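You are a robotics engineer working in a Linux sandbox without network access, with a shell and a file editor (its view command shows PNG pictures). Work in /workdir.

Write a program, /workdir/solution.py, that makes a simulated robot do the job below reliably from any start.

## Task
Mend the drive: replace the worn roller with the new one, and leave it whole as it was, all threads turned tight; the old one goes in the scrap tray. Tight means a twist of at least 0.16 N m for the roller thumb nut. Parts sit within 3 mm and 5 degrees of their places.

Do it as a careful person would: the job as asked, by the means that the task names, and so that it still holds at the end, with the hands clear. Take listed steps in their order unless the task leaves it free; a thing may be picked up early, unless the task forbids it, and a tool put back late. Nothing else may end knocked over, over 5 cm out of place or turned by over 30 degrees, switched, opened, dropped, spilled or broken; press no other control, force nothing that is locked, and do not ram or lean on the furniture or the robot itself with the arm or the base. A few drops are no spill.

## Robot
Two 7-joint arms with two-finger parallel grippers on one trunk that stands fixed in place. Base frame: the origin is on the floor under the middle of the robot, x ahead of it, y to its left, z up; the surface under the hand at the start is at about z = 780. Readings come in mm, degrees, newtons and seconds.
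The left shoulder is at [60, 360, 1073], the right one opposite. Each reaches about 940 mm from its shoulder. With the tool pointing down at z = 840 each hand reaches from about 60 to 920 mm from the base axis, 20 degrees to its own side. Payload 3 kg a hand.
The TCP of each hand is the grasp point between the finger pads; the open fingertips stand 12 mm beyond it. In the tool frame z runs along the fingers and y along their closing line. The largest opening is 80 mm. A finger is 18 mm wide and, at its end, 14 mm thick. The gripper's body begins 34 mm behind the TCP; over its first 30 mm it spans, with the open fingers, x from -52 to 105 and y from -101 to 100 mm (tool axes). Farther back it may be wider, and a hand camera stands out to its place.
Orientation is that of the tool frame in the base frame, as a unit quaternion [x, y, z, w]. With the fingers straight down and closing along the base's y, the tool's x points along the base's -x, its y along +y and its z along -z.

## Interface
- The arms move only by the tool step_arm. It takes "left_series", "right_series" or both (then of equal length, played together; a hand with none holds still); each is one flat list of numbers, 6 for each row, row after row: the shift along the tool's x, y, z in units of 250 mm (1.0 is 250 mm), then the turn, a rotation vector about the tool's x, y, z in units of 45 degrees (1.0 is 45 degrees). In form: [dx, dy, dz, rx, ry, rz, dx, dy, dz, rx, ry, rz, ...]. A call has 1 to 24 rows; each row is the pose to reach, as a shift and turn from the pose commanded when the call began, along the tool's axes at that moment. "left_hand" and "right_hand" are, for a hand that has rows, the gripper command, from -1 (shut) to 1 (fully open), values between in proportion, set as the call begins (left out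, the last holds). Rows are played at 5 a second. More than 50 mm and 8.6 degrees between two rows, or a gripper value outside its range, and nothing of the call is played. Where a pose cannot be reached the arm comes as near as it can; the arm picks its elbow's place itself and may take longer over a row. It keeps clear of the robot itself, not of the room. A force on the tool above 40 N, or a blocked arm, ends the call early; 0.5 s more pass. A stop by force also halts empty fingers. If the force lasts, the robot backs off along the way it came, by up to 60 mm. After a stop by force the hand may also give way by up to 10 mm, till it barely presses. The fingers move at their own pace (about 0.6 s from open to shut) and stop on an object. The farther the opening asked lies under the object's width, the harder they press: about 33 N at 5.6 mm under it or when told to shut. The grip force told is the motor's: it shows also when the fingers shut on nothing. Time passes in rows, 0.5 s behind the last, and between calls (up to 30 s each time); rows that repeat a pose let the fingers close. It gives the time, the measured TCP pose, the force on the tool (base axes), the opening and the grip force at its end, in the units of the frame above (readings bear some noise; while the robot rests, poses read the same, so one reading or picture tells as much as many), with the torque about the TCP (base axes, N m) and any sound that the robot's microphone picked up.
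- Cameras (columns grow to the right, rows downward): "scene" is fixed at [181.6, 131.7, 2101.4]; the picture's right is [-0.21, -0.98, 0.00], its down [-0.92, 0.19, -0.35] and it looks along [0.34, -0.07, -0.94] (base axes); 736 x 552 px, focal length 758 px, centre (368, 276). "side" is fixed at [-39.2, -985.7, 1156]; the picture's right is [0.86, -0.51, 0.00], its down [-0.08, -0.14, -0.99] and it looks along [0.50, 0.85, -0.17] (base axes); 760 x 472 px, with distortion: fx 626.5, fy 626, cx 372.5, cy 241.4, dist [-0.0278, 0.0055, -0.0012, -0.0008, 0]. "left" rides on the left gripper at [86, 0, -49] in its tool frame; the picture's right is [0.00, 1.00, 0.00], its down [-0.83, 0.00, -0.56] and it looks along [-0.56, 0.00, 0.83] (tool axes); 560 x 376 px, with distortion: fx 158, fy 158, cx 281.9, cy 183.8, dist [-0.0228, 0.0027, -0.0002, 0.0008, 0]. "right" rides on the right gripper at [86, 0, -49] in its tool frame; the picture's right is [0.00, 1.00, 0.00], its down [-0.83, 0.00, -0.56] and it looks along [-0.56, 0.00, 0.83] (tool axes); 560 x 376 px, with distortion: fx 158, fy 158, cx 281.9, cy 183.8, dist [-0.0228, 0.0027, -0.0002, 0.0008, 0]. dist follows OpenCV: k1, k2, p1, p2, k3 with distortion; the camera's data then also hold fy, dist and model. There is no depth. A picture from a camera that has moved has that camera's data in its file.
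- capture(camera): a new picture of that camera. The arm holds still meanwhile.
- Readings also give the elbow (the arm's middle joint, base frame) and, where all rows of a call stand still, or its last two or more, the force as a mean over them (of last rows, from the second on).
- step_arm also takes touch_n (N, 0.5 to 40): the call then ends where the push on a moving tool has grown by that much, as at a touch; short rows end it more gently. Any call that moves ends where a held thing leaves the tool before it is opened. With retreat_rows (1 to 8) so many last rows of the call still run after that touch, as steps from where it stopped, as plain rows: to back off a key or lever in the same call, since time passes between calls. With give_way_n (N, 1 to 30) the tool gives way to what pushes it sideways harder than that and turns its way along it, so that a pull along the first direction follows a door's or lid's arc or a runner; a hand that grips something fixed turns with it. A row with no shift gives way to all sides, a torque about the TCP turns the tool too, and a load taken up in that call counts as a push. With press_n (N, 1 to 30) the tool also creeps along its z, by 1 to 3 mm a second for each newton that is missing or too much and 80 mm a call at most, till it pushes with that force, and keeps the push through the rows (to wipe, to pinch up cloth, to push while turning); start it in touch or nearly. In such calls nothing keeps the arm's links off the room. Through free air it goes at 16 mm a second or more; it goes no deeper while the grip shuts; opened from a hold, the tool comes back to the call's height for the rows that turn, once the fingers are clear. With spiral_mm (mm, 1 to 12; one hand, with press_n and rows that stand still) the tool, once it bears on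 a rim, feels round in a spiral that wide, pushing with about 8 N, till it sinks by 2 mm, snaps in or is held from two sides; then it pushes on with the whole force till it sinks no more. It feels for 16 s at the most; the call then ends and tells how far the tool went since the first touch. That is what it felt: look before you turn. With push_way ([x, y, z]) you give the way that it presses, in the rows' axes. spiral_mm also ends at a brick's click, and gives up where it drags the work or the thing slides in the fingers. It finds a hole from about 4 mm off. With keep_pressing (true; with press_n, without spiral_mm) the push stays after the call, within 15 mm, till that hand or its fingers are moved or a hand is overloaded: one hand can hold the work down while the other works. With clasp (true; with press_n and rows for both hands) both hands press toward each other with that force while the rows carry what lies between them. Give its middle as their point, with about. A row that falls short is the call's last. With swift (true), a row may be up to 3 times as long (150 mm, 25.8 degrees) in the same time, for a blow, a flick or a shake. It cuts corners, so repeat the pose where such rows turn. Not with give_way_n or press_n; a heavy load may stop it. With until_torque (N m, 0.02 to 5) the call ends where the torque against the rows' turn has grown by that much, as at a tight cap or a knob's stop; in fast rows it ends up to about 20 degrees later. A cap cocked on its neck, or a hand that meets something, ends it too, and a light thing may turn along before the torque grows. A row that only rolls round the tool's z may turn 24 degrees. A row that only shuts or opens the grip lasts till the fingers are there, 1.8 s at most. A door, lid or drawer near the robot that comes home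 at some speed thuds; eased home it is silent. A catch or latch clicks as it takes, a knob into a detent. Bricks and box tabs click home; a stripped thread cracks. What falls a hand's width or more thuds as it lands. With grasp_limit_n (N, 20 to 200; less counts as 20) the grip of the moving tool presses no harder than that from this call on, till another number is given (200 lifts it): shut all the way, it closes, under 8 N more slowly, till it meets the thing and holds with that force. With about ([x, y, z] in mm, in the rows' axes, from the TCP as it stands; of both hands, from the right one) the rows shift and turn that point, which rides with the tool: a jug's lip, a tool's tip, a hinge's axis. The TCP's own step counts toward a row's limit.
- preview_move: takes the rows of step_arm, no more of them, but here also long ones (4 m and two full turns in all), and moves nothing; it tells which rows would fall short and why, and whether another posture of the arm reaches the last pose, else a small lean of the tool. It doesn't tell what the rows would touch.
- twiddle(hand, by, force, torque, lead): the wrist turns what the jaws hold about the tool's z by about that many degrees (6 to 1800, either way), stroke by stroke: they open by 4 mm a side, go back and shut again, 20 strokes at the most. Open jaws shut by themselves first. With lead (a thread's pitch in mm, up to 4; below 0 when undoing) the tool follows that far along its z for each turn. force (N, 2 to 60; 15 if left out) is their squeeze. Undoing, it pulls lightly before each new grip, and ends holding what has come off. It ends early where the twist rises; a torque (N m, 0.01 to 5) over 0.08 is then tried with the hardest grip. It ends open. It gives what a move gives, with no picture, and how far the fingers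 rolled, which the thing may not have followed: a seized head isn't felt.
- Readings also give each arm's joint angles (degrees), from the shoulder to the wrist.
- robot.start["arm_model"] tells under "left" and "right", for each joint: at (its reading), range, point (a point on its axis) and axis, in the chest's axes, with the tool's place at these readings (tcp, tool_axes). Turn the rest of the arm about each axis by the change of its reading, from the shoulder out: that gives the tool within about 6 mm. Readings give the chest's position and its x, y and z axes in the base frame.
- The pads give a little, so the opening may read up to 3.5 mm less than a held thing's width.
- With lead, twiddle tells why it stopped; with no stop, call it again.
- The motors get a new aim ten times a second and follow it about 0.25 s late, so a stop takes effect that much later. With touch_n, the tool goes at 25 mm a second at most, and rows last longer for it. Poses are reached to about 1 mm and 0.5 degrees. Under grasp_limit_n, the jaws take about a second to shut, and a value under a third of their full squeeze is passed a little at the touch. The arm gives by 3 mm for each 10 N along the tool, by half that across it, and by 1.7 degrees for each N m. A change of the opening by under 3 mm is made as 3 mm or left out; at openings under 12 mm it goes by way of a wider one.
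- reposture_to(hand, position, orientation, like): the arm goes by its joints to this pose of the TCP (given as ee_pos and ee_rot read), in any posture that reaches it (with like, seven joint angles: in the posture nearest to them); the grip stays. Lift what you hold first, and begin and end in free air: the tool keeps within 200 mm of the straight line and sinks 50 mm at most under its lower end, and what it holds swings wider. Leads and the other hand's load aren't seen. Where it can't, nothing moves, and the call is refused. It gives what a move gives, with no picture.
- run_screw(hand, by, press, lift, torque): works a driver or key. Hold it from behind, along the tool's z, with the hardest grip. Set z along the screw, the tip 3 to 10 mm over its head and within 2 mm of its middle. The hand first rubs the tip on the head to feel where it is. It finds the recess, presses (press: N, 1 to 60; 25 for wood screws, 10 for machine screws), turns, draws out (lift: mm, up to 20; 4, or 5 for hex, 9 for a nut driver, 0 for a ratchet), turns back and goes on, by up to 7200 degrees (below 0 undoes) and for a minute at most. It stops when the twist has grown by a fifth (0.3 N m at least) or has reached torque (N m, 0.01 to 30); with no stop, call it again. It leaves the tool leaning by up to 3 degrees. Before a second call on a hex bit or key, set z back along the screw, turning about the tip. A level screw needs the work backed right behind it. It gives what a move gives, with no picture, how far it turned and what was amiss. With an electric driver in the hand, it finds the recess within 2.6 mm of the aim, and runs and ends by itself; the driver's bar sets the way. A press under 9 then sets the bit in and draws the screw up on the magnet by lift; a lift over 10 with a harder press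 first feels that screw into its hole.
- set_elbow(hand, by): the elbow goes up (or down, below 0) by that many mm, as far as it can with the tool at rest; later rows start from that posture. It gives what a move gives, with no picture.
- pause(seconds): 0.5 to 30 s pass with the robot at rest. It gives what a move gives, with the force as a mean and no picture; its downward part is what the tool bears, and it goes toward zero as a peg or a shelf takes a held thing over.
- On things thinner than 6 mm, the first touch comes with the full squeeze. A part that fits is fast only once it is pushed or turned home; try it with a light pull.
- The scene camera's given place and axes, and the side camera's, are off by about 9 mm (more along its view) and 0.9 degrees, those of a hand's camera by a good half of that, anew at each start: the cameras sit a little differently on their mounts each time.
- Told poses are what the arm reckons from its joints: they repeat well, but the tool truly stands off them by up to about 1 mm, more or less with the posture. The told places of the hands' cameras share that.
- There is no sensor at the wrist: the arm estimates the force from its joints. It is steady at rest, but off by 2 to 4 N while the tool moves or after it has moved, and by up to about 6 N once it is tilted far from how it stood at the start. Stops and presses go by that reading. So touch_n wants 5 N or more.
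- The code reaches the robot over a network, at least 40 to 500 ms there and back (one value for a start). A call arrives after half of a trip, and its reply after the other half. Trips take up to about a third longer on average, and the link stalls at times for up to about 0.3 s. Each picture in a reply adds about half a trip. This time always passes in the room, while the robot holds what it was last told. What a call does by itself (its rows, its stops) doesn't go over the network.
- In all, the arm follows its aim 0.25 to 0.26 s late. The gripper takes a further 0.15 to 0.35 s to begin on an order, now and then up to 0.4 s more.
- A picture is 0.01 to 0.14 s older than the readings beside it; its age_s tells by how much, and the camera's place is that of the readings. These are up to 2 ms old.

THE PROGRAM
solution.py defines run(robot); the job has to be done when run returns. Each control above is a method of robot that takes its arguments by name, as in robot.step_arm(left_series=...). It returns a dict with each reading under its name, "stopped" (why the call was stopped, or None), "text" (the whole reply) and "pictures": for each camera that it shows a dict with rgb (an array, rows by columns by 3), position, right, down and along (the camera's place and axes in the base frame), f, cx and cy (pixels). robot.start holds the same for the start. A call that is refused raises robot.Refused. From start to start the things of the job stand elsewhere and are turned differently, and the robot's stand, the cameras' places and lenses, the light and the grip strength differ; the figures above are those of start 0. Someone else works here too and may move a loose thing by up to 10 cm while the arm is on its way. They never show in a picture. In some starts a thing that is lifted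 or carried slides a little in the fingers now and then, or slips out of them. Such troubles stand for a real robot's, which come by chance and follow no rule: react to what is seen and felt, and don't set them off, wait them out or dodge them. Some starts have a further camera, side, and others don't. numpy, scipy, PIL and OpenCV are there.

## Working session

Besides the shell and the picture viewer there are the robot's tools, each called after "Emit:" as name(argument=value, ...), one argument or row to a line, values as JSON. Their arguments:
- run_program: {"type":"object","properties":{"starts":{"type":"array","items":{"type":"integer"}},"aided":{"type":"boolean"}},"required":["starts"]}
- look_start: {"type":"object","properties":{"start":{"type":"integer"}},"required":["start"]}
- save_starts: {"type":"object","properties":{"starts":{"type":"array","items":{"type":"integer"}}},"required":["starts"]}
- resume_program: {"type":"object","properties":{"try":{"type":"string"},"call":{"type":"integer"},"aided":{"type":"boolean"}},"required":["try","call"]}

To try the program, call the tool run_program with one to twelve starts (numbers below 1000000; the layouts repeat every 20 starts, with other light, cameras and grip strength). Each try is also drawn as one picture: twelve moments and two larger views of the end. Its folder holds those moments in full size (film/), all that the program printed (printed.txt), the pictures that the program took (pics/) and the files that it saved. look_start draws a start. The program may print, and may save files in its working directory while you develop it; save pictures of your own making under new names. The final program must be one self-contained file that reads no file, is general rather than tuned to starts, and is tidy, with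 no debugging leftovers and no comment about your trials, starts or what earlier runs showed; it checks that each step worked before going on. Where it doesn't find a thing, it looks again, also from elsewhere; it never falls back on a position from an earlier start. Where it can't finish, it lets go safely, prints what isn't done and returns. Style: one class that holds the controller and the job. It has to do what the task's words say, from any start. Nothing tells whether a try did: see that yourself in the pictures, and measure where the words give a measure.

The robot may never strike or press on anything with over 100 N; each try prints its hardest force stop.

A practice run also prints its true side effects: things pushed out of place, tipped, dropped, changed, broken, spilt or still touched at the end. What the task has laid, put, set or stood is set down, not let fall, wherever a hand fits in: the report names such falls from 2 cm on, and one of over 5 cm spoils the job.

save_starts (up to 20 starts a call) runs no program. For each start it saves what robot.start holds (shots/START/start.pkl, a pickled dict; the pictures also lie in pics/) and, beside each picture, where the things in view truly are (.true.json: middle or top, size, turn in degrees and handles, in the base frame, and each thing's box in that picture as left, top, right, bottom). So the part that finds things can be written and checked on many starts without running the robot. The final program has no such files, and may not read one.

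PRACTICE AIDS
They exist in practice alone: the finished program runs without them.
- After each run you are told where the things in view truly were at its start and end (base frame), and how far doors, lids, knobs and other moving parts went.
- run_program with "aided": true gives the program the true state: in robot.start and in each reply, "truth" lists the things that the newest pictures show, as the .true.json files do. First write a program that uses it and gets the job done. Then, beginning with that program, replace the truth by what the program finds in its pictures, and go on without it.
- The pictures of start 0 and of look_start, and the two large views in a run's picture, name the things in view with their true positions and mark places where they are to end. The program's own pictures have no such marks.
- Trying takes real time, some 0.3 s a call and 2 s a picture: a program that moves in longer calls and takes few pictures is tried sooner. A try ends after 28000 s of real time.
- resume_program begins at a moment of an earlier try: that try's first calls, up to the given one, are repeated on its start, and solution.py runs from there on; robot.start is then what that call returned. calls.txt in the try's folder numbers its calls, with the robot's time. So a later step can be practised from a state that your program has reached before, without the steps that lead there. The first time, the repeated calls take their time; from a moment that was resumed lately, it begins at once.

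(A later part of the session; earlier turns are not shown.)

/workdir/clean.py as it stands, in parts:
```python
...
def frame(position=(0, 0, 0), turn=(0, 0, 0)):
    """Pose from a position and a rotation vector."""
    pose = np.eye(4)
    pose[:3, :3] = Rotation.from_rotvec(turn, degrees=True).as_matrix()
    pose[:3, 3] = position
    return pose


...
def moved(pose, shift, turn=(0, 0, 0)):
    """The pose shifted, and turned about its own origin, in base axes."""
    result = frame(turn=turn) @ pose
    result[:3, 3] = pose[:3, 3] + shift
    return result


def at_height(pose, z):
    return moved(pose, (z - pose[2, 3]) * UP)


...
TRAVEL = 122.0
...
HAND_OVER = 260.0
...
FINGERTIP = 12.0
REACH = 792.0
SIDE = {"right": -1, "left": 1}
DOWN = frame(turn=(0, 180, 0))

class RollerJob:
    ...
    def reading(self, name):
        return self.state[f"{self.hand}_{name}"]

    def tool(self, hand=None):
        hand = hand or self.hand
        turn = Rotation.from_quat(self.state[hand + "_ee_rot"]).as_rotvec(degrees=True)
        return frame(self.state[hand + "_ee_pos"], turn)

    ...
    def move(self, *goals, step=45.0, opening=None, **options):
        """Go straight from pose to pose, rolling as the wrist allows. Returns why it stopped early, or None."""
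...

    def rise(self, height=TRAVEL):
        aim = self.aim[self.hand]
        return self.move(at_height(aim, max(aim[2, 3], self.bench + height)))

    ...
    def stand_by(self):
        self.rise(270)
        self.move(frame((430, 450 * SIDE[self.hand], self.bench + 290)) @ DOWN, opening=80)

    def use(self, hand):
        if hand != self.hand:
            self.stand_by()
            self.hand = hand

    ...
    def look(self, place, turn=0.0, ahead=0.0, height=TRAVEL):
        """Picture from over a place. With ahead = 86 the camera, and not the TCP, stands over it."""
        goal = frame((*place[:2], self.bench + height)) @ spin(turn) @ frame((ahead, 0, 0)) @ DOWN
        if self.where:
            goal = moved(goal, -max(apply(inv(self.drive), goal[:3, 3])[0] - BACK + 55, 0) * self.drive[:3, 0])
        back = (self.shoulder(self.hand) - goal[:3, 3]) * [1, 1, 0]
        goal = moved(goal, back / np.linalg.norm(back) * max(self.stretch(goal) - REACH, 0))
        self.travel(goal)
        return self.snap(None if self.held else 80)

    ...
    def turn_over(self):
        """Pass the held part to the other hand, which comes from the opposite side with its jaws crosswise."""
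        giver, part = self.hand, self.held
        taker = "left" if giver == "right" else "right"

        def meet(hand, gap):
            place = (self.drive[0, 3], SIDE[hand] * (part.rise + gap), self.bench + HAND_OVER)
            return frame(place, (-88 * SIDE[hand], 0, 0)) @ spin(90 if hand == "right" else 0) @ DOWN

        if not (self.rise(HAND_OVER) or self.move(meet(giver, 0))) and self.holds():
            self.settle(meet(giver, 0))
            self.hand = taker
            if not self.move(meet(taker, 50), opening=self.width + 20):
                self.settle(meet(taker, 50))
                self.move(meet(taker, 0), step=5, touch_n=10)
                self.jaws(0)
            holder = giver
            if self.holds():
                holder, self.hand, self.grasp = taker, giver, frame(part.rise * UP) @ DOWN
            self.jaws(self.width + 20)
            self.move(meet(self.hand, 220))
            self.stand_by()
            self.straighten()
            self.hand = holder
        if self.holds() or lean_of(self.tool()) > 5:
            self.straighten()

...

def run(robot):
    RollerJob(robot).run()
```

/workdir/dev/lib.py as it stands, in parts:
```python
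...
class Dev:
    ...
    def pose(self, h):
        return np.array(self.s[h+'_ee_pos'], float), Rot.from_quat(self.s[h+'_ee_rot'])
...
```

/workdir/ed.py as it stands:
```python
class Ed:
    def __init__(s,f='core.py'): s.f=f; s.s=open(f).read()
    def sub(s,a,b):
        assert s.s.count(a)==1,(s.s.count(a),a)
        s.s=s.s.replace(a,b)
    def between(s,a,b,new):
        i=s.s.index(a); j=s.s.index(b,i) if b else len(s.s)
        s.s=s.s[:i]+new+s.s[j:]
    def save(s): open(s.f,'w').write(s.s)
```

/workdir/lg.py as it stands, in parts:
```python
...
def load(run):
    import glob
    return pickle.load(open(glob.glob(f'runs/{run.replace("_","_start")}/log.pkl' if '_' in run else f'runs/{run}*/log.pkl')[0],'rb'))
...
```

View /workdir/v/end_022.png

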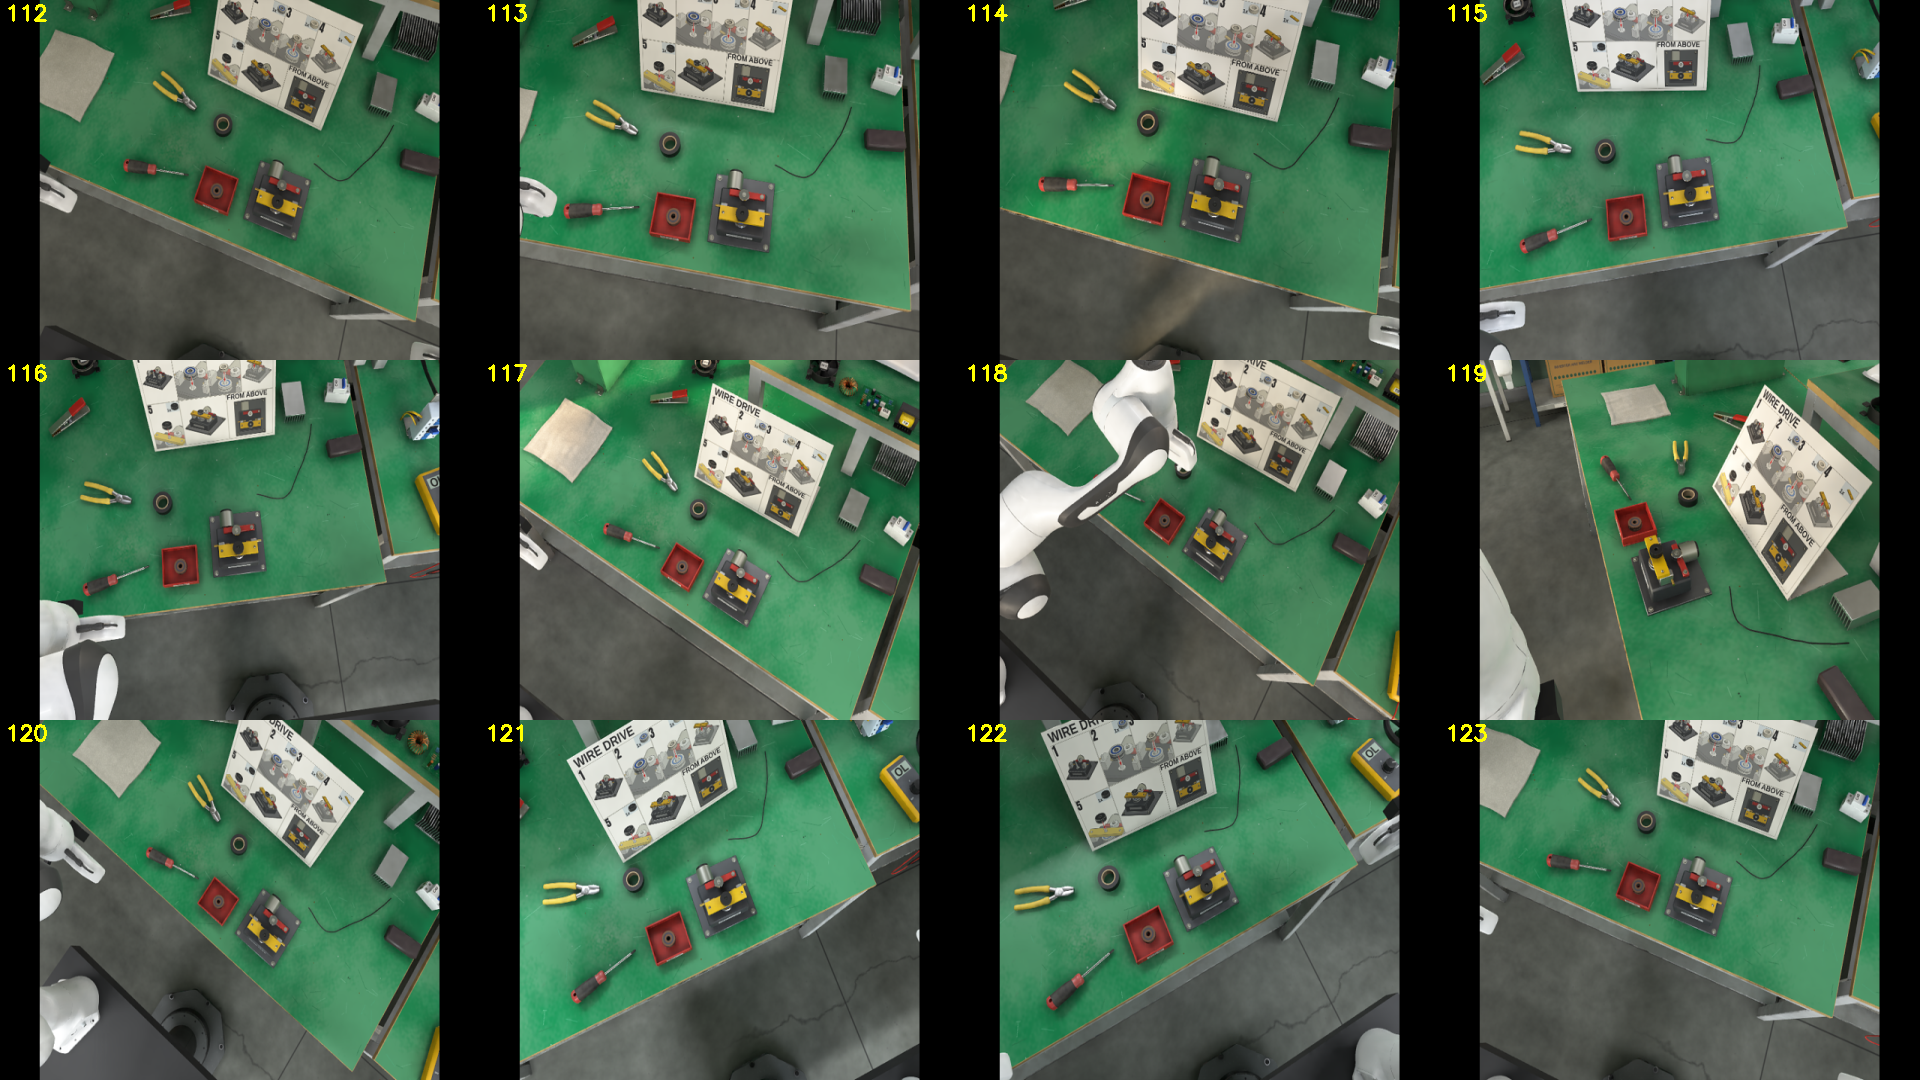

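View /workdir/runs/022_start118/film.png

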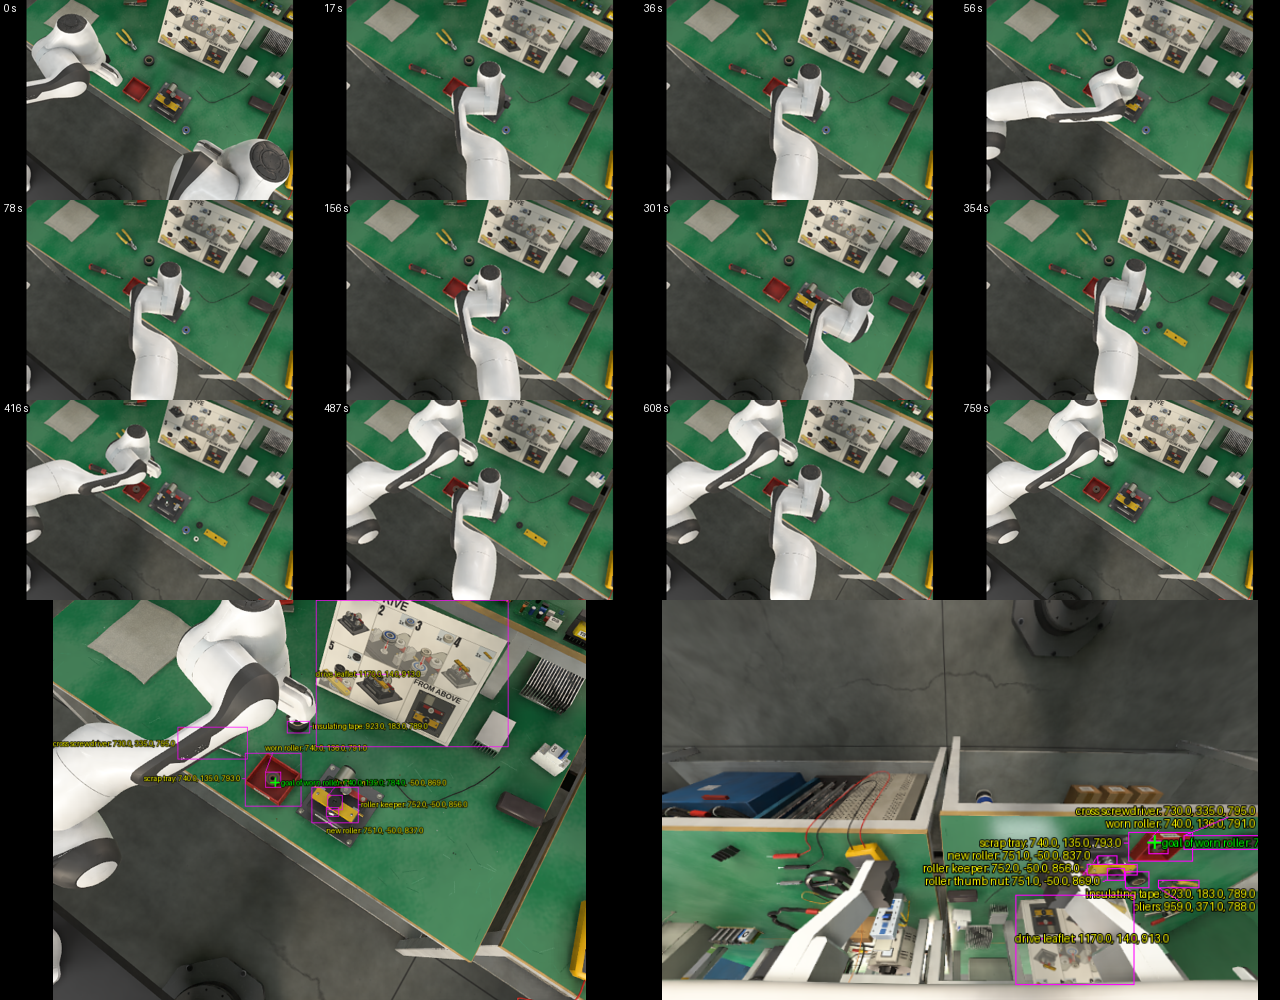

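```bash
cd /workdir && python - <<'E'
import glob,json,os,numpy as np
for f in sorted(glob.glob('runs/022_start118/pics/*.json')):
    b=os.path.basename(f)
    if 'left' in b or 'right' in b:
        j=json.load(open(f))
        right,down,along=map(np.array,(j['right'],j['down'],j['along']))
        x=-0.826*down-0.564*along; z=-0.564*down+0.826*along
        p=np.array(j['position'])-86*x+49*z
        if 'left' in b or 40<int(b[:3])<70: print(b,p.round(0),z.round(2),np.degrees(np.arctan2(-right[0],right[1])).round())
E
sed -n 40,75p runs/022_start118/calls.txt | tr '\n' ';'
```

```text
000_left.json [ 630.  181. 1082.] [-0.  0. -1.] -0.0
042_left.json [ 736.  -25. 1019.] [-0.  0. -1.] -0.0
046_left.json [719. -58. 999.] [ 0.    0.01 -1.  ] -90.0
049_left.json [735. -48. 939.] [-0.  0. -1.] -40.0
053_left.json [741. -44. 904.] [-0.  0. -1.] -90.0
056_left.json [756. -15. 905.] [-0. -0. -1.] -0.0
060_left.json [740. -44. 904.] [-0.  0. -1.] 70.0
063_left.json [740. -44. 904.] [-0.  0. -1.] 0.0
179_left.json [739. 135. 901.] [-0.  0. -1.] 0.0
182_left.json [810. 135. 901.] [-0.  0. -1.] 0.0
185_left.json [740. -43. 901.] [-0.  0. -1.] 0.0
188_left.json [757. -15. 901.] [-0.01 -0.   -1.  ] -0.0
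193_left.json [751. -50. 870.] [ 0.14 -0.   -0.99] 0.0
197_left.json [751. -50. 845.] [ 0.14 -0.   -0.99] 0.0
201_left.json [741. 135. 847.] [ 0.14  0.   -0.99] -0.0
208_left.json [740. 135. 902.] [-0.  0. -1.] -0.0
212_left.json [811. 135. 901.] [-0.  0. -1.] 0.0
215_left.json [741. 135. 902.] [-0.  0. -1.] 0.0
218_left.json [812. 134. 901.] [-0.  0. -1.] 0.0
40 53.6 s step_arm;41 53.7 s capture;42 55.9 s step_arm;43 56.7 s step_arm;44 56.8 s capture;45 59.8 s step_arm;46 60.6 s step_arm;47 60.8 s capture;48 63.4 s step_arm;49 64.2 s step_arm;50 64.3 s capture;51 67.0 s step_arm;52 67.8 s step_arm;53 68.0 s capture;54 69.9 s step_arm;55 74.5 s step_arm;56 77.5 s step_arm;57 78.3 s step_arm;58 78.4 s capture;59 80.1 s step_arm;60 80.9 s step_arm;61 81.0 s capture;62 83.1 s step_arm;63 84.0 s step_arm;64 84.1 s capture;65 86.0 s step_arm;66 87.3 s step_arm;67 88.1 s step_arm;68 88.2 s capture;69 90.1 s step_arm;70 92.0 s step_arm;71 92.8 s step_arm;72 93.0 s capture;73 155.9 s twiddle;74 156.8 s step_arm;75 156.8 s capture;
```

```bash
cd /workdir && awk '$2>395 && $2<440' runs/022_start118/calls.txt | tr '\n' ';'; cp solution.py dev/final_v1.py; python - <<'E'
src=open('/workdir/clean.py').read()
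src=src[:src.index('\ndef run(robot)')]
src+='''
class T(RollerJob):
    def play(self,poses,opening=None,**o):
        r=super().play(poses,opening,**o)
        print(len(poses),poses[-1][:3,3].round(),'->',self.reading('ee_pos'),self.reading('joint angles'),r,[l for l in self.state['text'].split('\\n') if not l.startswith(('left','right','chest'))])
        return r
def run(robot):
    j=T(robot); j.hand='left'
    print(j.reading('ee_pos'),j.reading('joint angles'))
    j.stand_by()
    j.stand_by()
'''
open('/workdir/solution.py','w').write(src)
E
```

```text
171 396.5 s step_arm;172 398.4 s step_arm;173 399.2 s step_arm;174 399.3 s capture;175 402.4 s step_arm;176 404.3 s step_arm;177 405.1 s step_arm;178 405.2 s capture;179 406.4 s step_arm;180 409.4 s step_arm;181 410.8 s step_arm;182 412.1 s step_arm;183 413.0 s step_arm;184 414.3 s step_arm;185 414.4 s capture;186 415.6 s step_arm;187 416.4 s step_arm;188 416.6 s capture;189 418.1 s step_arm;190 418.9 s step_arm;191 419.0 s capture;192 420.2 s step_arm;193 421.1 s step_arm;194 421.2 s capture;195 423.1 s step_arm;196 424.4 s step_arm;197 427.8 s step_arm;198 429.4 s step_arm;199 429.5 s capture;200 430.5 s step_arm;201 431.3 s step_arm;202 431.4 s capture;203 433.8 s step_arm;204 435.2 s step_arm;205 436.1 s step_arm;206 436.1 s capture;207 437.9 s step_arm;208 439.8 s step_arm;
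```

Emit:
resume_program(
  try="022_start118",
  call=194,
)

```text
start 118: the program ran to its end; ended at 429 s after 3 calls; force stops 0; side effects: none; picture: runs/023_start118/film.png
truly, at the start (base frame, mm): new roller middle [703.0, -197.0, 787.0], turned 83.0 degrees; roller spacer middle [751.0, -50.0, 848.0], turned -90.0 degrees; roller keeper middle [751.0, -50.0, 856.0], turned -90.0 degrees; roller thumb nut middle [751.0, -50.0, 869.0], turned -90.0 degrees; worn roller middle [751.0, -50.0, 837.0], turned -90.0 degrees; scrap tray top [740.0, 135.0, 784.0], turned -90.0 degrees; scrap tray middle [740.0, 135.0, 793.0], turned -90.0 degrees; cross screwdriver middle [730.0, 335.0, 795.0], turned -77.0 degrees; insulating tape middle [923.0, 183.0, 789.0], turned -111.0 degrees
truly, at the end (base frame, mm): new roller middle [703.0, -197.0, 787.0], turned 83.0 degrees; roller spacer middle [694.0, -261.0, 784.0], turned -90.0 degrees; roller keeper middle [753.0, -337.0, 784.0], turned -90.0 degrees; roller thumb nut middle [761.0, -240.0, 788.0], turned 90.0 degrees; worn roller middle [740.0, 136.0, 791.0], turned -90.0 degrees; scrap tray top [740.0, 135.0, 784.0], turned -90.0 degrees; cross screwdriver middle [730.0, 335.0, 795.0], turned -77.0 degrees
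truly, parts that move: circuit breaker lever turns from 0 (shut) to 50 (open) degrees: -0 at the start, -0 to -0 on the way, -0 at the end
[812.3, 134.9, 902.6] [17.0, 57.0, -0.5, 54.8, 0.4, 68.1, 16.5]
4 [ 812.  135. 1050.] -> [811.0, 135.4, 1050.2] [16.9, 60.1, -0.8, 27.6, 0.7, 92.2, 16.5] None ['time_s: 422.9']
11 [ 430.  450. 1070.] -> [431.2, 448.5, 1070.9] [0.7, -30.2, -13.1, 147.9, -7.4, 61.8, -7.2] None ['time_s: 426.9']
1 [ 430.  450. 1070.] -> [429.2, 449.9, 1069.7] [0.5, -30.5, -13.2, 148.2, -7.6, 61.7, -7.3] None ['time_s: 428.5']
```

```bash
cd /workdir && cat > solution.py <<'E'
def run(robot):
    print(robot.start['text'])
    print(robot.start['stopped'])
E
```

```text
(no output)
```

Emit:
resume_program(
  try="022_start118",
  call=196,
)

```text
start 118: the program ran to its end; ended at 424 s after 0 calls; force stops 0; side effects: none; picture: runs/024_start118/film.png
truly, at the start (base frame, mm): new roller middle [703.0, -197.0, 787.0], turned 83.0 degrees; roller spacer middle [751.0, -50.0, 848.0], turned -90.0 degrees; roller keeper middle [751.0, -50.0, 856.0], turned -90.0 degrees; roller thumb nut middle [751.0, -50.0, 869.0], turned -90.0 degrees; worn roller middle [751.0, -50.0, 837.0], turned -90.0 degrees; scrap tray top [740.0, 135.0, 784.0], turned -90.0 degrees; scrap tray middle [740.0, 135.0, 793.0], turned -90.0 degrees; cross screwdriver middle [730.0, 335.0, 795.0], turned -77.0 degrees; insulating tape middle [923.0, 183.0, 789.0], turned -111.0 degrees
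truly, at the end (base frame, mm): new roller middle [703.0, -197.0, 787.0], turned 83.0 degrees; roller spacer middle [694.0, -261.0, 784.0], turned -90.0 degrees; roller keeper middle [753.0, -337.0, 784.0], turned -90.0 degrees; roller thumb nut middle [761.0, -240.0, 788.0], turned 90.0 degrees; worn roller middle [740.0, 136.0, 791.0], turned -90.0 degrees; scrap tray top [740.0, 135.0, 784.0], turned -90.0 degrees; scrap tray middle [740.0, 135.0, 793.0], turned -90.0 degrees; insulating tape middle [923.0, 183.0, 789.0], turned -111.0 degrees; cross screwdriver middle [730.0, 335.0, 795.0], turned -77.0 degrees; pliers middle [959.0, 371.0, 788.0], turned -108.0 degrees; drive leaflet middle [1170.0, 14.0, 913.0], turned -85.0 degrees
time_s: 424.4
left_ee_pos: [800.0, 145.7, 1051.6]
left_ee_rot: [0.0, 1.0, 0.0, 0.001]
left_force: [0.8, 1.0, -1.4]
left_moment: [-0.05, -0.12, 0.02]
left_grip_width: 80.0
left_grip_force: 0.2
left_joint angles: [16.2, 71.9, -1.2, 5.3, 1.1, 102.7, 16.2]
left_elbow: [372.9, 270.1, 1092.9]
left hand out of reach, approached as far as the arm can: row 1 (row 1: joint 4 at its end (1 is at the shoulder); short by 29.0 mm and 0.0 degrees)
right_ee_pos: [430.4, -448.3, 1071.0]
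right_ee_rot: [0.003, 1.0, -0.001, 0.0]
right_force: [-1.4, 0.4, -1.1]
right_moment: [-0.04, -0.24, 0.03]
right_grip_width: 80.0
right_grip_force: 0.1
right_joint angles: [-1.3, -30.1, -11.2, 148.0, -6.5, 61.9, -7.6]
right_elbow: [-29.2, -374.0, 1387.1]
left joints allow a turn about the tool's z of: [220.0, -100.0]
chest position: [0.1, 0.1, 1072.9]
chest axes: [[1.0, 0.0, 0.0], [0.0, 1.0, 0.0], [0.0, 0.0, 1.0]]
None
```

```bash
cd /workdir && python - <<'E'
from ed import Ed
e=Ed('clean.py')
e.between('    def rise(self, height=TRAVEL):','    def use(self, hand):','''    def reposture(self, goal):
        """Go to a pose by the joints, in the kind of posture that the arm began in, if it can."""
        with suppress(self.robot.Refused):
            self.state = self.robot.reposture_to(hand=self.hand, position=goal[:3, 3].tolist(),
                                                 orientation=Rotation.from_matrix(goal[:3, :3]).as_quat().tolist(),
                                                 like=list(self.robot.start[self.hand + "_joint angles"]))
        self.aim[self.hand] = self.tool()

    def straighten(self):
        """Point the tool down where it is, with the arm in its usual posture."""
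        upright = frame(self.reading("ee_pos")) @ DOWN
        self.move(upright)
        self.reposture(upright)

    def shoulder(self, hand):
        return np.array([60.0, 360.0 * SIDE[hand], self.state["chest position"][2]])

    def stretch(self, tool, hand=None):
        """How far the arm has to reach out for a tool pose."""
        return np.linalg.norm(tool[:3, 3] - 207 * tool[:3, 2] - self.shoulder(hand or self.hand))

    def within_reach(self, tool):
        """A tool pose, drawn toward the shoulder as far as the arm needs."""
        back = (self.shoulder(self.hand) - tool[:3, 3]) * [1, 1, 0]
        return moved(tool, back / np.linalg.norm(back) * max(self.stretch(tool) - REACH, 0))

    def raised(self, tool, height):
        return at_height(tool, max(tool[2, 3], self.bench + height))

    def rise(self):
        """Go straight up to the travelling height. There, an elbow that has gone straight is bent again."""
        stopped = self.move(self.raised(self.aim[self.hand], TRAVEL))
        if not stopped and self.reading("joint angles")[3] < STRAIGHT_ELBOW:
            self.reposture(self.within_reach(self.tool()))
        return stopped

    def climb(self, height):
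        return self.rise() or self.move(self.within_reach(self.raised(self.aim[self.hand], height)))

    def travel(self, goal):
        """Go up to the travelling height and across to over the goal."""
        return self.rise() or self.move(self.raised(goal, TRAVEL))

    def stand_by(self):
        for _ in range(3):
            self.climb(270)
            if not self.move(frame((430, 450 * SIDE[self.hand], self.bench + 290)) @ DOWN, opening=80):
                break

''')
e.sub('''        back = (self.shoulder(self.hand) - goal[:3, 3]) * [1, 1, 0]
        goal = moved(goal, back / np.linalg.norm(back) * max(self.stretch(goal) - REACH, 0))
        self.travel(goal)
''','''        self.travel(self.within_reach(goal))
''')
e.sub('self.rise(HAND_OVER)','self.climb(HAND_OVER)')
e.sub('REACH = 792.0\n','REACH = 792.0\nSTRAIGHT_ELBOW = 30.0\n')
e.save()
src=e.s
src=src[:src.index('\ndef run(robot)')]
src+='''
class T(RollerJob):
    def play(self,poses,opening=None,**o):
        r=super().play(poses,opening,**o)
        print(len(poses),poses[-1][:3,3].round(),'->',self.reading('ee_pos'),self.reading('joint angles'),r,[l for l in self.state['text'].split('\\n') if not l.startswith(('left','right','chest'))])
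        return r
    def reposture(self,g):
        super().reposture(g); print('reposture',g[:3,3].round(),self.reading('ee_pos'),self.reading('joint angles'),self.state['time_s'])
def run(robot):
    j=T(robot); j.hand='left'
    print(j.reading('ee_pos'),j.reading('joint angles'))
    j.stand_by()
    for z in (122,122,122,240):
        print('out')
        j.look((900,135),0,70,z)
        j.move(moved(j.aim['left'],(45,0,0)),step=10)
        j.look((700,135),0,0,z)
        j.look((900,135),0,70,z)
        j.stand_by()
'''
open('/workdir/solution.py','w').write(src)
E
grep -n "travel(\|rise(" clean.py
```

```text
296:    def rise(self):
304:        return self.rise() or self.move(self.within_reach(self.raised(self.aim[self.hand], height)))
306:    def travel(self, goal):
308:        return self.rise() or self.move(self.raised(goal, TRAVEL))
357:        self.travel(self.within_reach(goal))
817:        self.rise()
825:        if self.travel(hover) or self.move(hover, step=25, opening=opening, **({"touch_n": 10} if is_cramped else {})):
1039:        self.travel(over)
```

Emit:
resume_program(
  try="022_start118",
  call=196,
)

```text
start 118: the program ran to its end; ended at 499 s after 70 calls; force stops 0; side effects: none; picture: runs/025_start118/film.png
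truly, at the start (base frame, mm): new roller middle [703.0, -197.0, 787.0], turned 83.0 degrees; roller spacer middle [751.0, -50.0, 848.0], turned -90.0 degrees; roller keeper middle [751.0, -50.0, 856.0], turned -90.0 degrees; roller thumb nut middle [751.0, -50.0, 869.0], turned -90.0 degrees; worn roller middle [751.0, -50.0, 837.0], turned -90.0 degrees; scrap tray top [740.0, 135.0, 784.0], turned -90.0 degrees; scrap tray middle [740.0, 135.0, 793.0], turned -90.0 degrees; cross screwdriver middle [730.0, 335.0, 795.0], turned -77.0 degrees; insulating tape middle [923.0, 183.0, 789.0], turned -111.0 degrees
truly, at the end (base frame, mm): new roller middle [703.0, -197.0, 787.0], turned 83.0 degrees; roller spacer middle [694.0, -261.0, 784.0], turned -90.0 degrees; roller keeper middle [753.0, -337.0, 784.0], turned -90.0 degrees; roller thumb nut middle [761.0, -240.0, 788.0], turned 90.0 degrees; worn roller middle [740.0, 136.0, 791.0], turned -90.0 degrees; scrap tray top [740.0, 135.0, 784.0], turned -90.0 degrees; scrap tray middle [740.0, 135.0, 793.0], turned -90.0 degrees; insulating tape middle [923.0, 183.0, 789.0], turned -111.0 degrees; cross screwdriver middle [730.0, 335.0, 795.0], turned -77.0 degrees; pliers middle [959.0, 371.0, 788.0], turned -108.0 degrees; drive leaflet middle [1170.0, 14.0, 913.0], turned -85.0 degrees
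7, 49.1, 29.6, 73.2, 4.0] 472.8
4 [700. 135. 902.] -> [699.5, 134.5, 901.8] [48.7, 38.9, -34.7, 95.9, 26.3, 53.3, 4.3] None ['time_s: 474.2']
1 [700. 135. 902.] -> [699.4, 134.1, 901.0] [48.6, 39.0, -34.6, 95.6, 26.3, 53.6, 4.3] None ['time_s: 475.0']
3 [828. 170. 902.] -> [828.4, 169.5, 901.7] [28.3, 63.7, -30.5, 48.7, 28.2, 73.4, 4.6] None ['time_s: 476.9']
1 [828. 170. 902.] -> [828.5, 169.3, 901.7] [28.3, 63.6, -30.6, 48.8, 28.2, 73.4, 4.6] None ['time_s: 477.6']
4 [ 808.  175. 1050.] -> [807.8, 174.8, 1050.6] [28.6, 52.0, -31.4, 47.2, 24.1, 85.6, 5.9] None ['time_s: 479.2']
11 [ 430.  450. 1070.] -> [429.3, 449.2, 1069.3] [33.1, -40.2, -42.1, 146.9, -27.7, 67.6, 9.9] None ['time_s: 482.3']
out
11 [ 817.  173. 1020.] -> [816.3, 171.5, 1019.2] [28.7, 56.4, -33.7, 44.8, 27.4, 84.7, 5.7] None ['time_s: 485.2']
1 [ 816.  172. 1020.] -> [816.6, 172.4, 1018.8] [28.7, 56.2, -33.6, 45.2, 27.4, 84.5, 5.6] None ['time_s: 486.0']
5 [ 861.  172. 1020.] -> [827.8, 173.1, 1018.8] [21.8, 65.3, -30.9, 26.1, 27.7, 91.9, 8.8] out of reach ['time_s: 487.5']
reposture [ 815.  176. 1019.] [816.6, 176.5, 1019.1] [13.8, 74.1, -2.1, 6.2, 1.9, 99.8, 13.6] 489.1
3 [ 700.  135. 1020.] -> [814.9, 175.0, 1019.1] [13.9, 74.6, -2.2, 5.2, 2.0, 100.3, 13.7] out of reach ['time_s: 489.9']
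1 [ 815.  175. 1019.] -> [814.9, 175.0, 1019.1] [13.9, 74.6, -2.2, 5.2, 2.0, 100.3, 13.7] None ['time_s: 490.8']
reposture [ 814.  175. 1019.] [814.9, 175.0, 1019.1] [13.9, 74.6, -2.2, 5.2, 2.0, 100.3, 13.7] 491.7
1 [ 817.  173. 1020.] -> [816.4, 172.9, 1020.8] [14.1, 73.5, -2.2, 7.2, 2.0, 99.5, 13.8] None ['time_s: 492.5']
1 [ 817.  173. 1020.] -> [816.4, 173.0, 1020.3] [14.1, 73.5, -2.2, 7.1, 2.0, 99.5, 13.8] None ['time_s: 493.3']
reposture [ 814.  174. 1020.] [815.1, 173.4, 1020.2] [14.1, 74.2, -2.2, 5.8, 2.0, 100.1, 13.8] 494.3
1 [ 807.  175. 1050.] -> [807.4, 175.4, 1050.6] [14.0, 71.9, -2.2, 5.3, 2.0, 102.9, 13.8] None ['time_s: 495.3']
11 [ 430.  450. 1070.] -> [807.5, 175.3, 1050.4] [14.0, 71.9, -2.2, 5.4, 2.0, 102.9, 13.8] out of reach ['time_s: 496.1']
reposture [ 807.  175. 1050.] [807.5, 175.3, 1050.4] [14.0, 71.9, -2.2, 5.4, 2.0, 102.9, 13.8] 496.9
11 [ 430.  450. 1070.] -> [807.5, 175.3, 1050.3] [14.0, 71.9, -2.2, 5.4, 2.0, 102.9, 13.8] out of reach ['time_s: 497.8']
reposture [ 807.  175. 1050.] [807.5, 175.3, 1050.4] [14.0, 71.9, -2.2, 5.4, 2.0, 102.9, 13.8] 498.6
11 [ 430.  450. 1070.] -> [807.5, 175.3, 1050.3] [14.0, 71.9, -2.2, 5.4, 2.0, 102.9, 13.8] out of reach ['time_s: 499.4']
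```

```bash
cd /workdir && cut -c1-170 runs/025_start118/printed.txt | head -60; python - <<'E'
import pickle,glob
d=pickle.load(open(sorted(glob.glob('/workdir/shots/*/start.pkl'))[0],'rb'))
print(d['arm_model']['left'])
E
```

```text
[800.0, 145.7, 1051.6] [16.2, 71.9, -1.2, 5.3, 1.1, 102.7, 16.2]
reposture [ 800.  146. 1052.] [799.9, 145.6, 1051.6] [16.2, 71.8, -1.2, 5.4, 1.1, 102.7, 16.2] 425.3
11 [ 430.  450. 1070.] -> [800.7, 146.2, 1051.7] [16.2, 71.5, -1.2, 5.9, 1.1, 102.5, 16.1] out of reach ['time_s: 426.1']
reposture [ 800.  146. 1052.] [800.7, 146.1, 1051.6] [16.2, 71.6, -1.2, 5.9, 1.1, 102.5, 16.1] 426.9
1 [ 800.  146. 1052.] -> [800.7, 146.2, 1051.6] [16.2, 71.6, -1.2, 5.9, 1.1, 102.5, 16.1] None ['time_s: 427.7']
11 [ 430.  450. 1070.] -> [800.0, 147.0, 1052.5] [16.1, 71.8, -1.2, 5.3, 1.1, 102.8, 16.0] out of reach ['time_s: 428.5']
reposture [ 800.  147. 1052.] [800.0, 146.9, 1052.4] [16.1, 71.8, -1.2, 5.3, 1.1, 102.8, 16.0] 429.3
11 [ 430.  450. 1070.] -> [801.0, 147.7, 1053.8] [16.1, 71.3, -1.2, 6.1, 1.1, 102.5, 16.0] out of reach ['time_s: 430.1']
out
reposture [ 800.  148. 1054.] [800.9, 147.6, 1053.3] [16.1, 71.3, -1.2, 6.0, 1.1, 102.5, 16.0] 431.0
4 [828. 170. 902.] -> [807.8, 152.0, 1025.3] [15.6, 73.4, -1.1, 6.4, 1.1, 100.7, 15.5] out of reach ['time_s: 431.9']
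1 [ 808.  152. 1025.] -> [807.4, 151.8, 1025.9] [15.6, 73.4, -1.1, 6.4, 1.1, 100.7, 15.5] None ['time_s: 432.7']
5 [ 853.  152. 1025.] -> [819.9, 151.7, 1025.5] [15.6, 63.0, -1.1, 25.8, 1.0, 91.5, 15.1] out of reach ['time_s: 433.9']
reposture [ 807.  155. 1026.] [807.6, 154.9, 1025.6] [15.4, 73.2, -0.9, 6.7, 0.9, 100.8, 15.3] 435.3
4 [700. 135. 902.] -> [806.9, 154.4, 1024.5] [15.4, 73.7, -0.9, 6.0, 0.9, 101.1, 15.4] out of reach ['time_s: 436.1']
1 [ 807.  154. 1024.] -> [806.9, 154.4, 1024.6] [15.4, 73.7, -0.9, 6.0, 0.9, 101.1, 15.4] None ['time_s: 436.9']
reposture [ 806.  155. 1025.] [806.9, 154.4, 1024.5] [15.4, 73.7, -0.9, 6.0, 0.9, 101.1, 15.4] 437.9
3 [828. 170. 902.] -> [816.4, 159.2, 983.6] [14.9, 76.5, -0.9, 7.0, 0.9, 97.7, 14.8] out of reach ['time_s: 438.9']
1 [816. 159. 984.] -> [816.6, 159.3, 984.4] [14.9, 76.5, -0.9, 6.9, 0.9, 97.7, 14.8] None ['time_s: 439.7']
reposture [813. 160. 984.] [813.3, 160.2, 984.6] [29.2, 56.5, -30.4, 48.8, 25.5, 80.8, 6.3] 441.9
2 [ 801.  163. 1050.] -> [801.1, 162.8, 1050.5] [29.1, 51.8, -30.6, 47.1, 23.7, 86.6, 7.0] None ['time_s: 443.2']
11 [ 430.  450. 1070.] -> [430.3, 448.2, 1071.4] [30.8, -38.9, -39.8, 146.9, -26.0, 67.1, 8.8] None ['time_s: 446.8']
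out
12 [828. 170. 902.] -> [827.7, 170.5, 902.4] [27.8, 62.4, -28.6, 50.4, 26.3, 72.2, 5.3] None ['time_s: 450.7']
1 [828. 170. 902.] -> [827.6, 170.4, 900.7] [27.8, 62.5, -28.6, 50.4, 26.3, 72.1, 5.3] None ['time_s: 452.3']
5 [873. 170. 902.] -> [843.3, 170.6, 899.6] [21.7, 72.2, -26.8, 30.7, 25.8, 80.1, 8.3] out of reach ['time_s: 453.7']
1 [843. 171. 902.] -> [843.5, 170.4, 902.9] [20.4, 74.6, -27.0, 25.4, 26.2, 82.6, 9.2] None ['time_s: 454.5']
reposture [829. 174. 903.] [828.7, 173.3, 903.4] [28.2, 63.3, -30.8, 49.2, 28.4, 73.3, 4.4] 456.0
3 [700. 135. 902.] -> [699.9, 135.8, 900.8] [49.1, 39.2, -35.3, 95.8, 27.0, 53.6, 3.5] None ['time_s: 457.2']
1 [700. 135. 902.] -> [700.3, 135.9, 901.0] [48.9, 39.4, -35.3, 95.4, 26.9, 54.0, 3.6] None ['time_s: 458.0']
1 [700. 135. 902.] -> [700.5, 135.9, 902.4] [48.9, 39.3, -35.3, 95.4, 26.9, 54.1, 3.6] None ['time_s: 459.0']
3 [828. 170. 902.] -> [828.3, 170.6, 901.6] [28.0, 63.2, -29.8, 49.3, 27.6, 73.1, 4.8] None ['time_s: 460.4']
1 [828. 170. 902.] -> [828.3, 170.2, 902.0] [28.0, 63.1, -29.8, 49.4, 27.6, 72.9, 4.8] None ['time_s: 461.3']
4 [ 808.  175. 1050.] -> [808.2, 174.9, 1049.6] [28.2, 51.8, -30.5, 47.4, 23.6, 85.4, 6.2] None ['time_s: 462.8']
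11 [ 430.  450. 1070.] -> [429.4, 450.1, 1069.3] [32.8, -40.1, -41.9, 146.9, -27.6, 67.6, 9.6] None ['time_s: 465.9']
out
12 [828. 170. 902.] -> [828.4, 170.3, 901.7] [28.4, 63.7, -30.9, 48.8, 28.6, 73.5, 4.6] None ['time_s: 468.9']
1 [828. 170. 902.] -> [828.6, 170.6, 901.6] [28.4, 63.5, -30.8, 49.2, 28.6, 73.2, 4.5] None ['time_s: 469.8']
5 [873. 170. 902.] -> [844.7, 171.4, 902.1] [20.2, 74.6, -26.2, 25.5, 25.4, 82.1, 9.4] out of reach ['time_s: 471.3']
reposture [830. 175. 902.] [830.7, 175.7, 902.5] [28.4, 63.7, -31.7, 49.1, 29.6, 73.2, 4.0] 472.8
4 [700. 135. 902.] -> [699.5, 134.5, 901.8] [48.7, 38.9, -34.7, 95.9, 26.3, 53.3, 4.3] None ['time_s: 474.2']
1 [700. 135. 902.] -> [699.4, 134.1, 901.0] [48.6, 39.0, -34.6, 95.6, 26.3, 53.6, 4.3] None ['time_s: 475.0']
3 [828. 170. 902.] -> [828.4, 169.5, 901.7] [28.3, 63.7, -30.5, 48.7, 28.2, 73.4, 4.6] None ['time_s: 476.9']
1 [828. 170. 902.] -> [828.5, 169.3, 901.7] [28.3, 63.6, -30.6, 48.8, 28.2, 73.4, 4.6] None ['time_s: 477.6']
4 [ 808.  175. 1050.] -> [807.8, 174.8, 1050.6] [28.6, 52.0, -31.4, 47.2, 24.1, 85.6, 5.9] None ['time_s: 479.2']
11 [ 430.  450. 1070.] -> [429.3, 449.2, 1069.3] [33.1, -40.2, -42.1, 146.9, -27.7, 67.6, 9.9] None ['time_s: 482.3']
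out
11 [ 817.  173. 1020.] -> [816.3, 171.5, 1019.2] [28.7, 56.4, -33.7, 44.8, 27.4, 84.7, 5.7] None ['time_s: 485.2']
1 [ 816.  172. 1020.] -> [816.6, 172.4, 1018.8] [28.7, 56.2, -33.6, 45.2, 27.4, 84.5, 5.6] None ['time_s: 486.0']
5 [ 861.  172. 1020.] -> [827.8, 173.1, 1018.8] [21.8, 65.3, -30.9, 26.1, 27.7, 91.9, 8.8] out of reach ['time_s: 487.5']
reposture [ 815.  176. 1019.] [816.6, 176.5, 1019.1] [13.8, 74.1, -2.1, 6.2, 1.9, 99.8, 13.6] 489.1
3 [ 700.  135. 1020.] -> [814.9, 175.0, 1019.1] [13.9, 74.6, -2.2, 5.2, 2.0, 100.3, 13.7] out of reach ['time_s: 489.9']
1 [ 815.  175. 1019.] -> [814.9, 175.0, 1019.1] [13.9, 74.6, -2.2, 5.2, 2.0, 100.3, 13.7] None ['time_s: 490.8']
reposture [ 814.  175. 1019.] [814.9, 175.0, 1019.1] [13.9, 74.6, -2.2, 5.2, 2.0, 100.3, 13.7] 491.7
1 [ 817.  173. 1020.] -> [816.4, 172.9, 1020.8] [14.1, 73.5, -2.2, 7.2, 2.0, 99.5, 13.8] None ['time_s: 492.5']
1 [ 817.  173. 1020.] -> [816.4, 173.0, 1020.3] [14.1, 73.5, -2.2, 7.1, 2.0, 99.5, 13.8] None ['time_s: 493.3']
reposture [ 814.  174. 1020.] [815.1, 173.4, 1020.2] [14.1, 74.2, -2.2, 5.8, 2.0, 100.1, 13.8] 494.3
1 [ 807.  175. 1050.] -> [807.4, 175.4, 1050.6] [14.0, 71.9, -2.2, 5.3, 2.0, 102.9, 13.8] None ['time_s: 495.3']
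11 [ 430.  450. 1070.] -> [807.5, 175.3, 1050.4] [14.0, 71.9, -2.2, 5.4, 2.0, 102.9, 13.8] out of reach ['time_s: 496.1']
reposture [ 807.  175. 1050.] [807.5, 175.3, 1050.4] [14.0, 71.9, -2.2, 5.4, 2.0, 102.9, 13.8] 496.9
{'at': [12.22, 4.34, 5.62, 107.52, -0.39, 68.18, 18.08], 'range': [[-164.0, 164.0], [-99.0, 99.0], [-164.0, 164.0], [6.0, 174.0], [-164.0, 164.0], [-33.0, 179.0], [-209.0, 119.0]], 'point': [[60.0, 360.0, 0.0], [60.0, 360.0, 0.0], [83.4, 354.9, 315.1], [161.7, 329.7, 308.9], [530.1, 210.7, 242.6], [530.1, 210.7, 242.6], [613.7, 183.4, 135.5]], 'axis': [[0.0, 0.0, -1.0], [0.2117, 0.9773, 0.0], [-0.074, 0.016, -0.9971], [0.3062, 0.9519, -0.0074], [-0.8828, 0.2868, 0.3721], [0.3086, 0.9512, -0.0012], [0.0008, 0.001, 1.0]], 'slides': [False, False, False, False, False, False, False], 'tcp': [613.6, 183.3, 35.5], 'tool_axes': [[-1.0, -0.0018, 0.0008], [-0.0018, 1.0, -0.001], [-0.0008, -0.001, -1.0]]}
```

```bash
cd /workdir && python - <<'E'
from ed import Ed
e=Ed('clean.py')
e.sub('''    def within_reach(self, tool):
        """A tool pose, drawn toward the shoulder as far as the arm needs."""
        back = (self.shoulder(self.hand) - tool[:3, 3]) * [1, 1, 0]
        return moved(tool, back / np.linalg.norm(back) * max(self.stretch(tool) - REACH, 0))
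''','''    def within_reach(self, tool, spare=0.0):
        """A tool pose, drawn toward the shoulder till the arm has so much reach to spare."""
        back = (self.shoulder(self.hand) - tool[:3, 3]) * [1, 1, 0]
        return moved(tool, back / np.linalg.norm(back) * max(self.stretch(tool) + spare - REACH, 0))
''')
e.sub("self.reposture(self.within_reach(self.tool()))","self.reposture(self.within_reach(self.tool(), 30))")
e.save()
old=open('solution.py').read()
src=e.s[:e.s.index('\ndef run(robot)')]+old[old.index('\nclass T('):]
open('solution.py','w').write(src)
E
```

```text
(no output)
```

Emit:
resume_program(
  try="022_start118",
  call=196,
)

```text
start 118: the program ran to its end; ended at 502 s after 57 calls; force stops 0; side effects: none; picture: runs/026_start118/film.png
truly, at the start (base frame, mm): new roller middle [703.0, -197.0, 787.0], turned 83.0 degrees; roller spacer middle [751.0, -50.0, 848.0], turned -90.0 degrees; roller keeper middle [751.0, -50.0, 856.0], turned -90.0 degrees; roller thumb nut middle [751.0, -50.0, 869.0], turned -90.0 degrees; worn roller middle [751.0, -50.0, 837.0], turned -90.0 degrees; scrap tray top [740.0, 135.0, 784.0], turned -90.0 degrees; scrap tray middle [740.0, 135.0, 793.0], turned -90.0 degrees; cross screwdriver middle [730.0, 335.0, 795.0], turned -77.0 degrees; insulating tape middle [923.0, 183.0, 789.0], turned -111.0 degrees
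truly, at the end (base frame, mm): new roller middle [703.0, -197.0, 787.0], turned 83.0 degrees; roller spacer middle [694.0, -261.0, 784.0], turned -90.0 degrees; roller keeper middle [753.0, -337.0, 784.0], turned -90.0 degrees; roller thumb nut middle [761.0, -240.0, 788.0], turned 90.0 degrees; worn roller middle [740.0, 136.0, 791.0], turned -90.0 degrees; scrap tray top [740.0, 135.0, 784.0], turned -90.0 degrees; cross screwdriver middle [730.0, 335.0, 795.0], turned -77.0 degrees
_s: 461.1']
11 [ 430.  450. 1070.] -> [429.9, 450.1, 1069.1] [116.5, 41.9, -135.6, 146.7, 30.4, 69.0, -39.2] None ['time_s: 464.0']
out
12 [828. 170. 902.] -> [827.2, 170.4, 900.9] [33.7, 66.9, -43.6, 49.2, 40.9, 75.8, 1.2] None ['time_s: 467.2']
1 [828. 170. 902.] -> [827.2, 170.4, 901.0] [33.7, 66.8, -43.6, 49.3, 41.0, 75.6, 1.1] None ['time_s: 468.0']
5 [873. 170. 902.] -> [843.0, 170.0, 900.8] [20.6, 72.9, -24.4, 28.5, 23.3, 81.0, 9.2] out of reach ['time_s: 470.1']
1 [843. 170. 902.] -> [843.0, 169.9, 901.6] [20.6, 72.5, -23.8, 29.1, 22.7, 80.8, 9.2] None ['time_s: 471.1']
reposture [799. 181. 902.] [798.6, 179.8, 901.3] [33.8, 54.5, -32.0, 67.0, 27.9, 65.9, 1.7] 473.0
3 [700. 135. 902.] -> [700.4, 135.3, 902.0] [48.8, 39.1, -35.0, 95.6, 26.6, 53.6, 4.0] None ['time_s: 474.2']
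1 [700. 135. 902.] -> [700.7, 135.1, 902.9] [48.7, 39.1, -34.9, 95.3, 26.5, 54.0, 4.0] None ['time_s: 475.8']
3 [828. 170. 902.] -> [828.1, 169.2, 902.4] [27.9, 63.1, -29.4, 49.3, 27.2, 72.9, 5.1] None ['time_s: 478.0']
1 [828. 170. 902.] -> [828.6, 170.8, 902.1] [27.9, 63.1, -29.4, 49.4, 27.2, 72.8, 5.0] None ['time_s: 479.6']
4 [ 808.  175. 1050.] -> [808.6, 175.2, 1049.6] [28.0, 51.8, -30.2, 47.4, 23.3, 85.2, 6.3] None ['time_s: 481.1']
11 [ 430.  450. 1070.] -> [431.5, 450.5, 1070.3] [31.9, -38.9, -41.1, 146.4, -26.6, 67.5, 8.6] None ['time_s: 484.9']
out
11 [ 817.  173. 1020.] -> [816.9, 173.8, 1021.7] [28.3, 56.0, -33.1, 44.9, 27.0, 84.7, 5.4] None ['time_s: 488.6']
1 [ 817.  173. 1021.] -> [816.8, 173.8, 1021.8] [28.3, 56.0, -33.1, 44.9, 27.0, 84.7, 5.4] None ['time_s: 489.5']
5 [ 862.  173. 1021.] -> [828.5, 174.5, 1021.4] [21.1, 65.6, -30.1, 24.9, 27.2, 92.3, 8.8] out of reach ['time_s: 490.6']
reposture [ 786.  185. 1021.] [786.1, 184.8, 1020.8] [35.1, 45.1, -34.6, 65.8, 24.4, 75.9, 2.8] 493.3
3 [ 700.  135. 1020.] -> [699.7, 134.3, 1020.6] [48.9, 29.9, -36.4, 90.5, 19.1, 65.8, 8.3] None ['time_s: 494.6']
1 [ 700.  135. 1020.] -> [700.2, 134.7, 1020.4] [48.8, 30.0, -36.3, 90.4, 19.2, 65.9, 8.2] None ['time_s: 495.4']
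3 [ 817.  173. 1020.] -> [816.8, 172.5, 1020.8] [27.8, 55.9, -31.6, 44.9, 26.0, 84.4, 5.8] None ['time_s: 496.9']
1 [ 817.  173. 1020.] -> [817.1, 172.9, 1020.7] [27.9, 55.7, -31.7, 45.3, 26.0, 84.2, 5.8] None ['time_s: 497.7']
1 [ 808.  175. 1050.] -> [807.9, 175.3, 1049.5] [28.8, 52.1, -32.1, 47.5, 25.0, 85.6, 5.6] None ['time_s: 498.6']
11 [ 430.  450. 1070.] -> [431.2, 450.6, 1070.9] [32.7, -39.8, -41.7, 146.6, -27.5, 67.5, 9.4] None ['time_s: 502.3']
```

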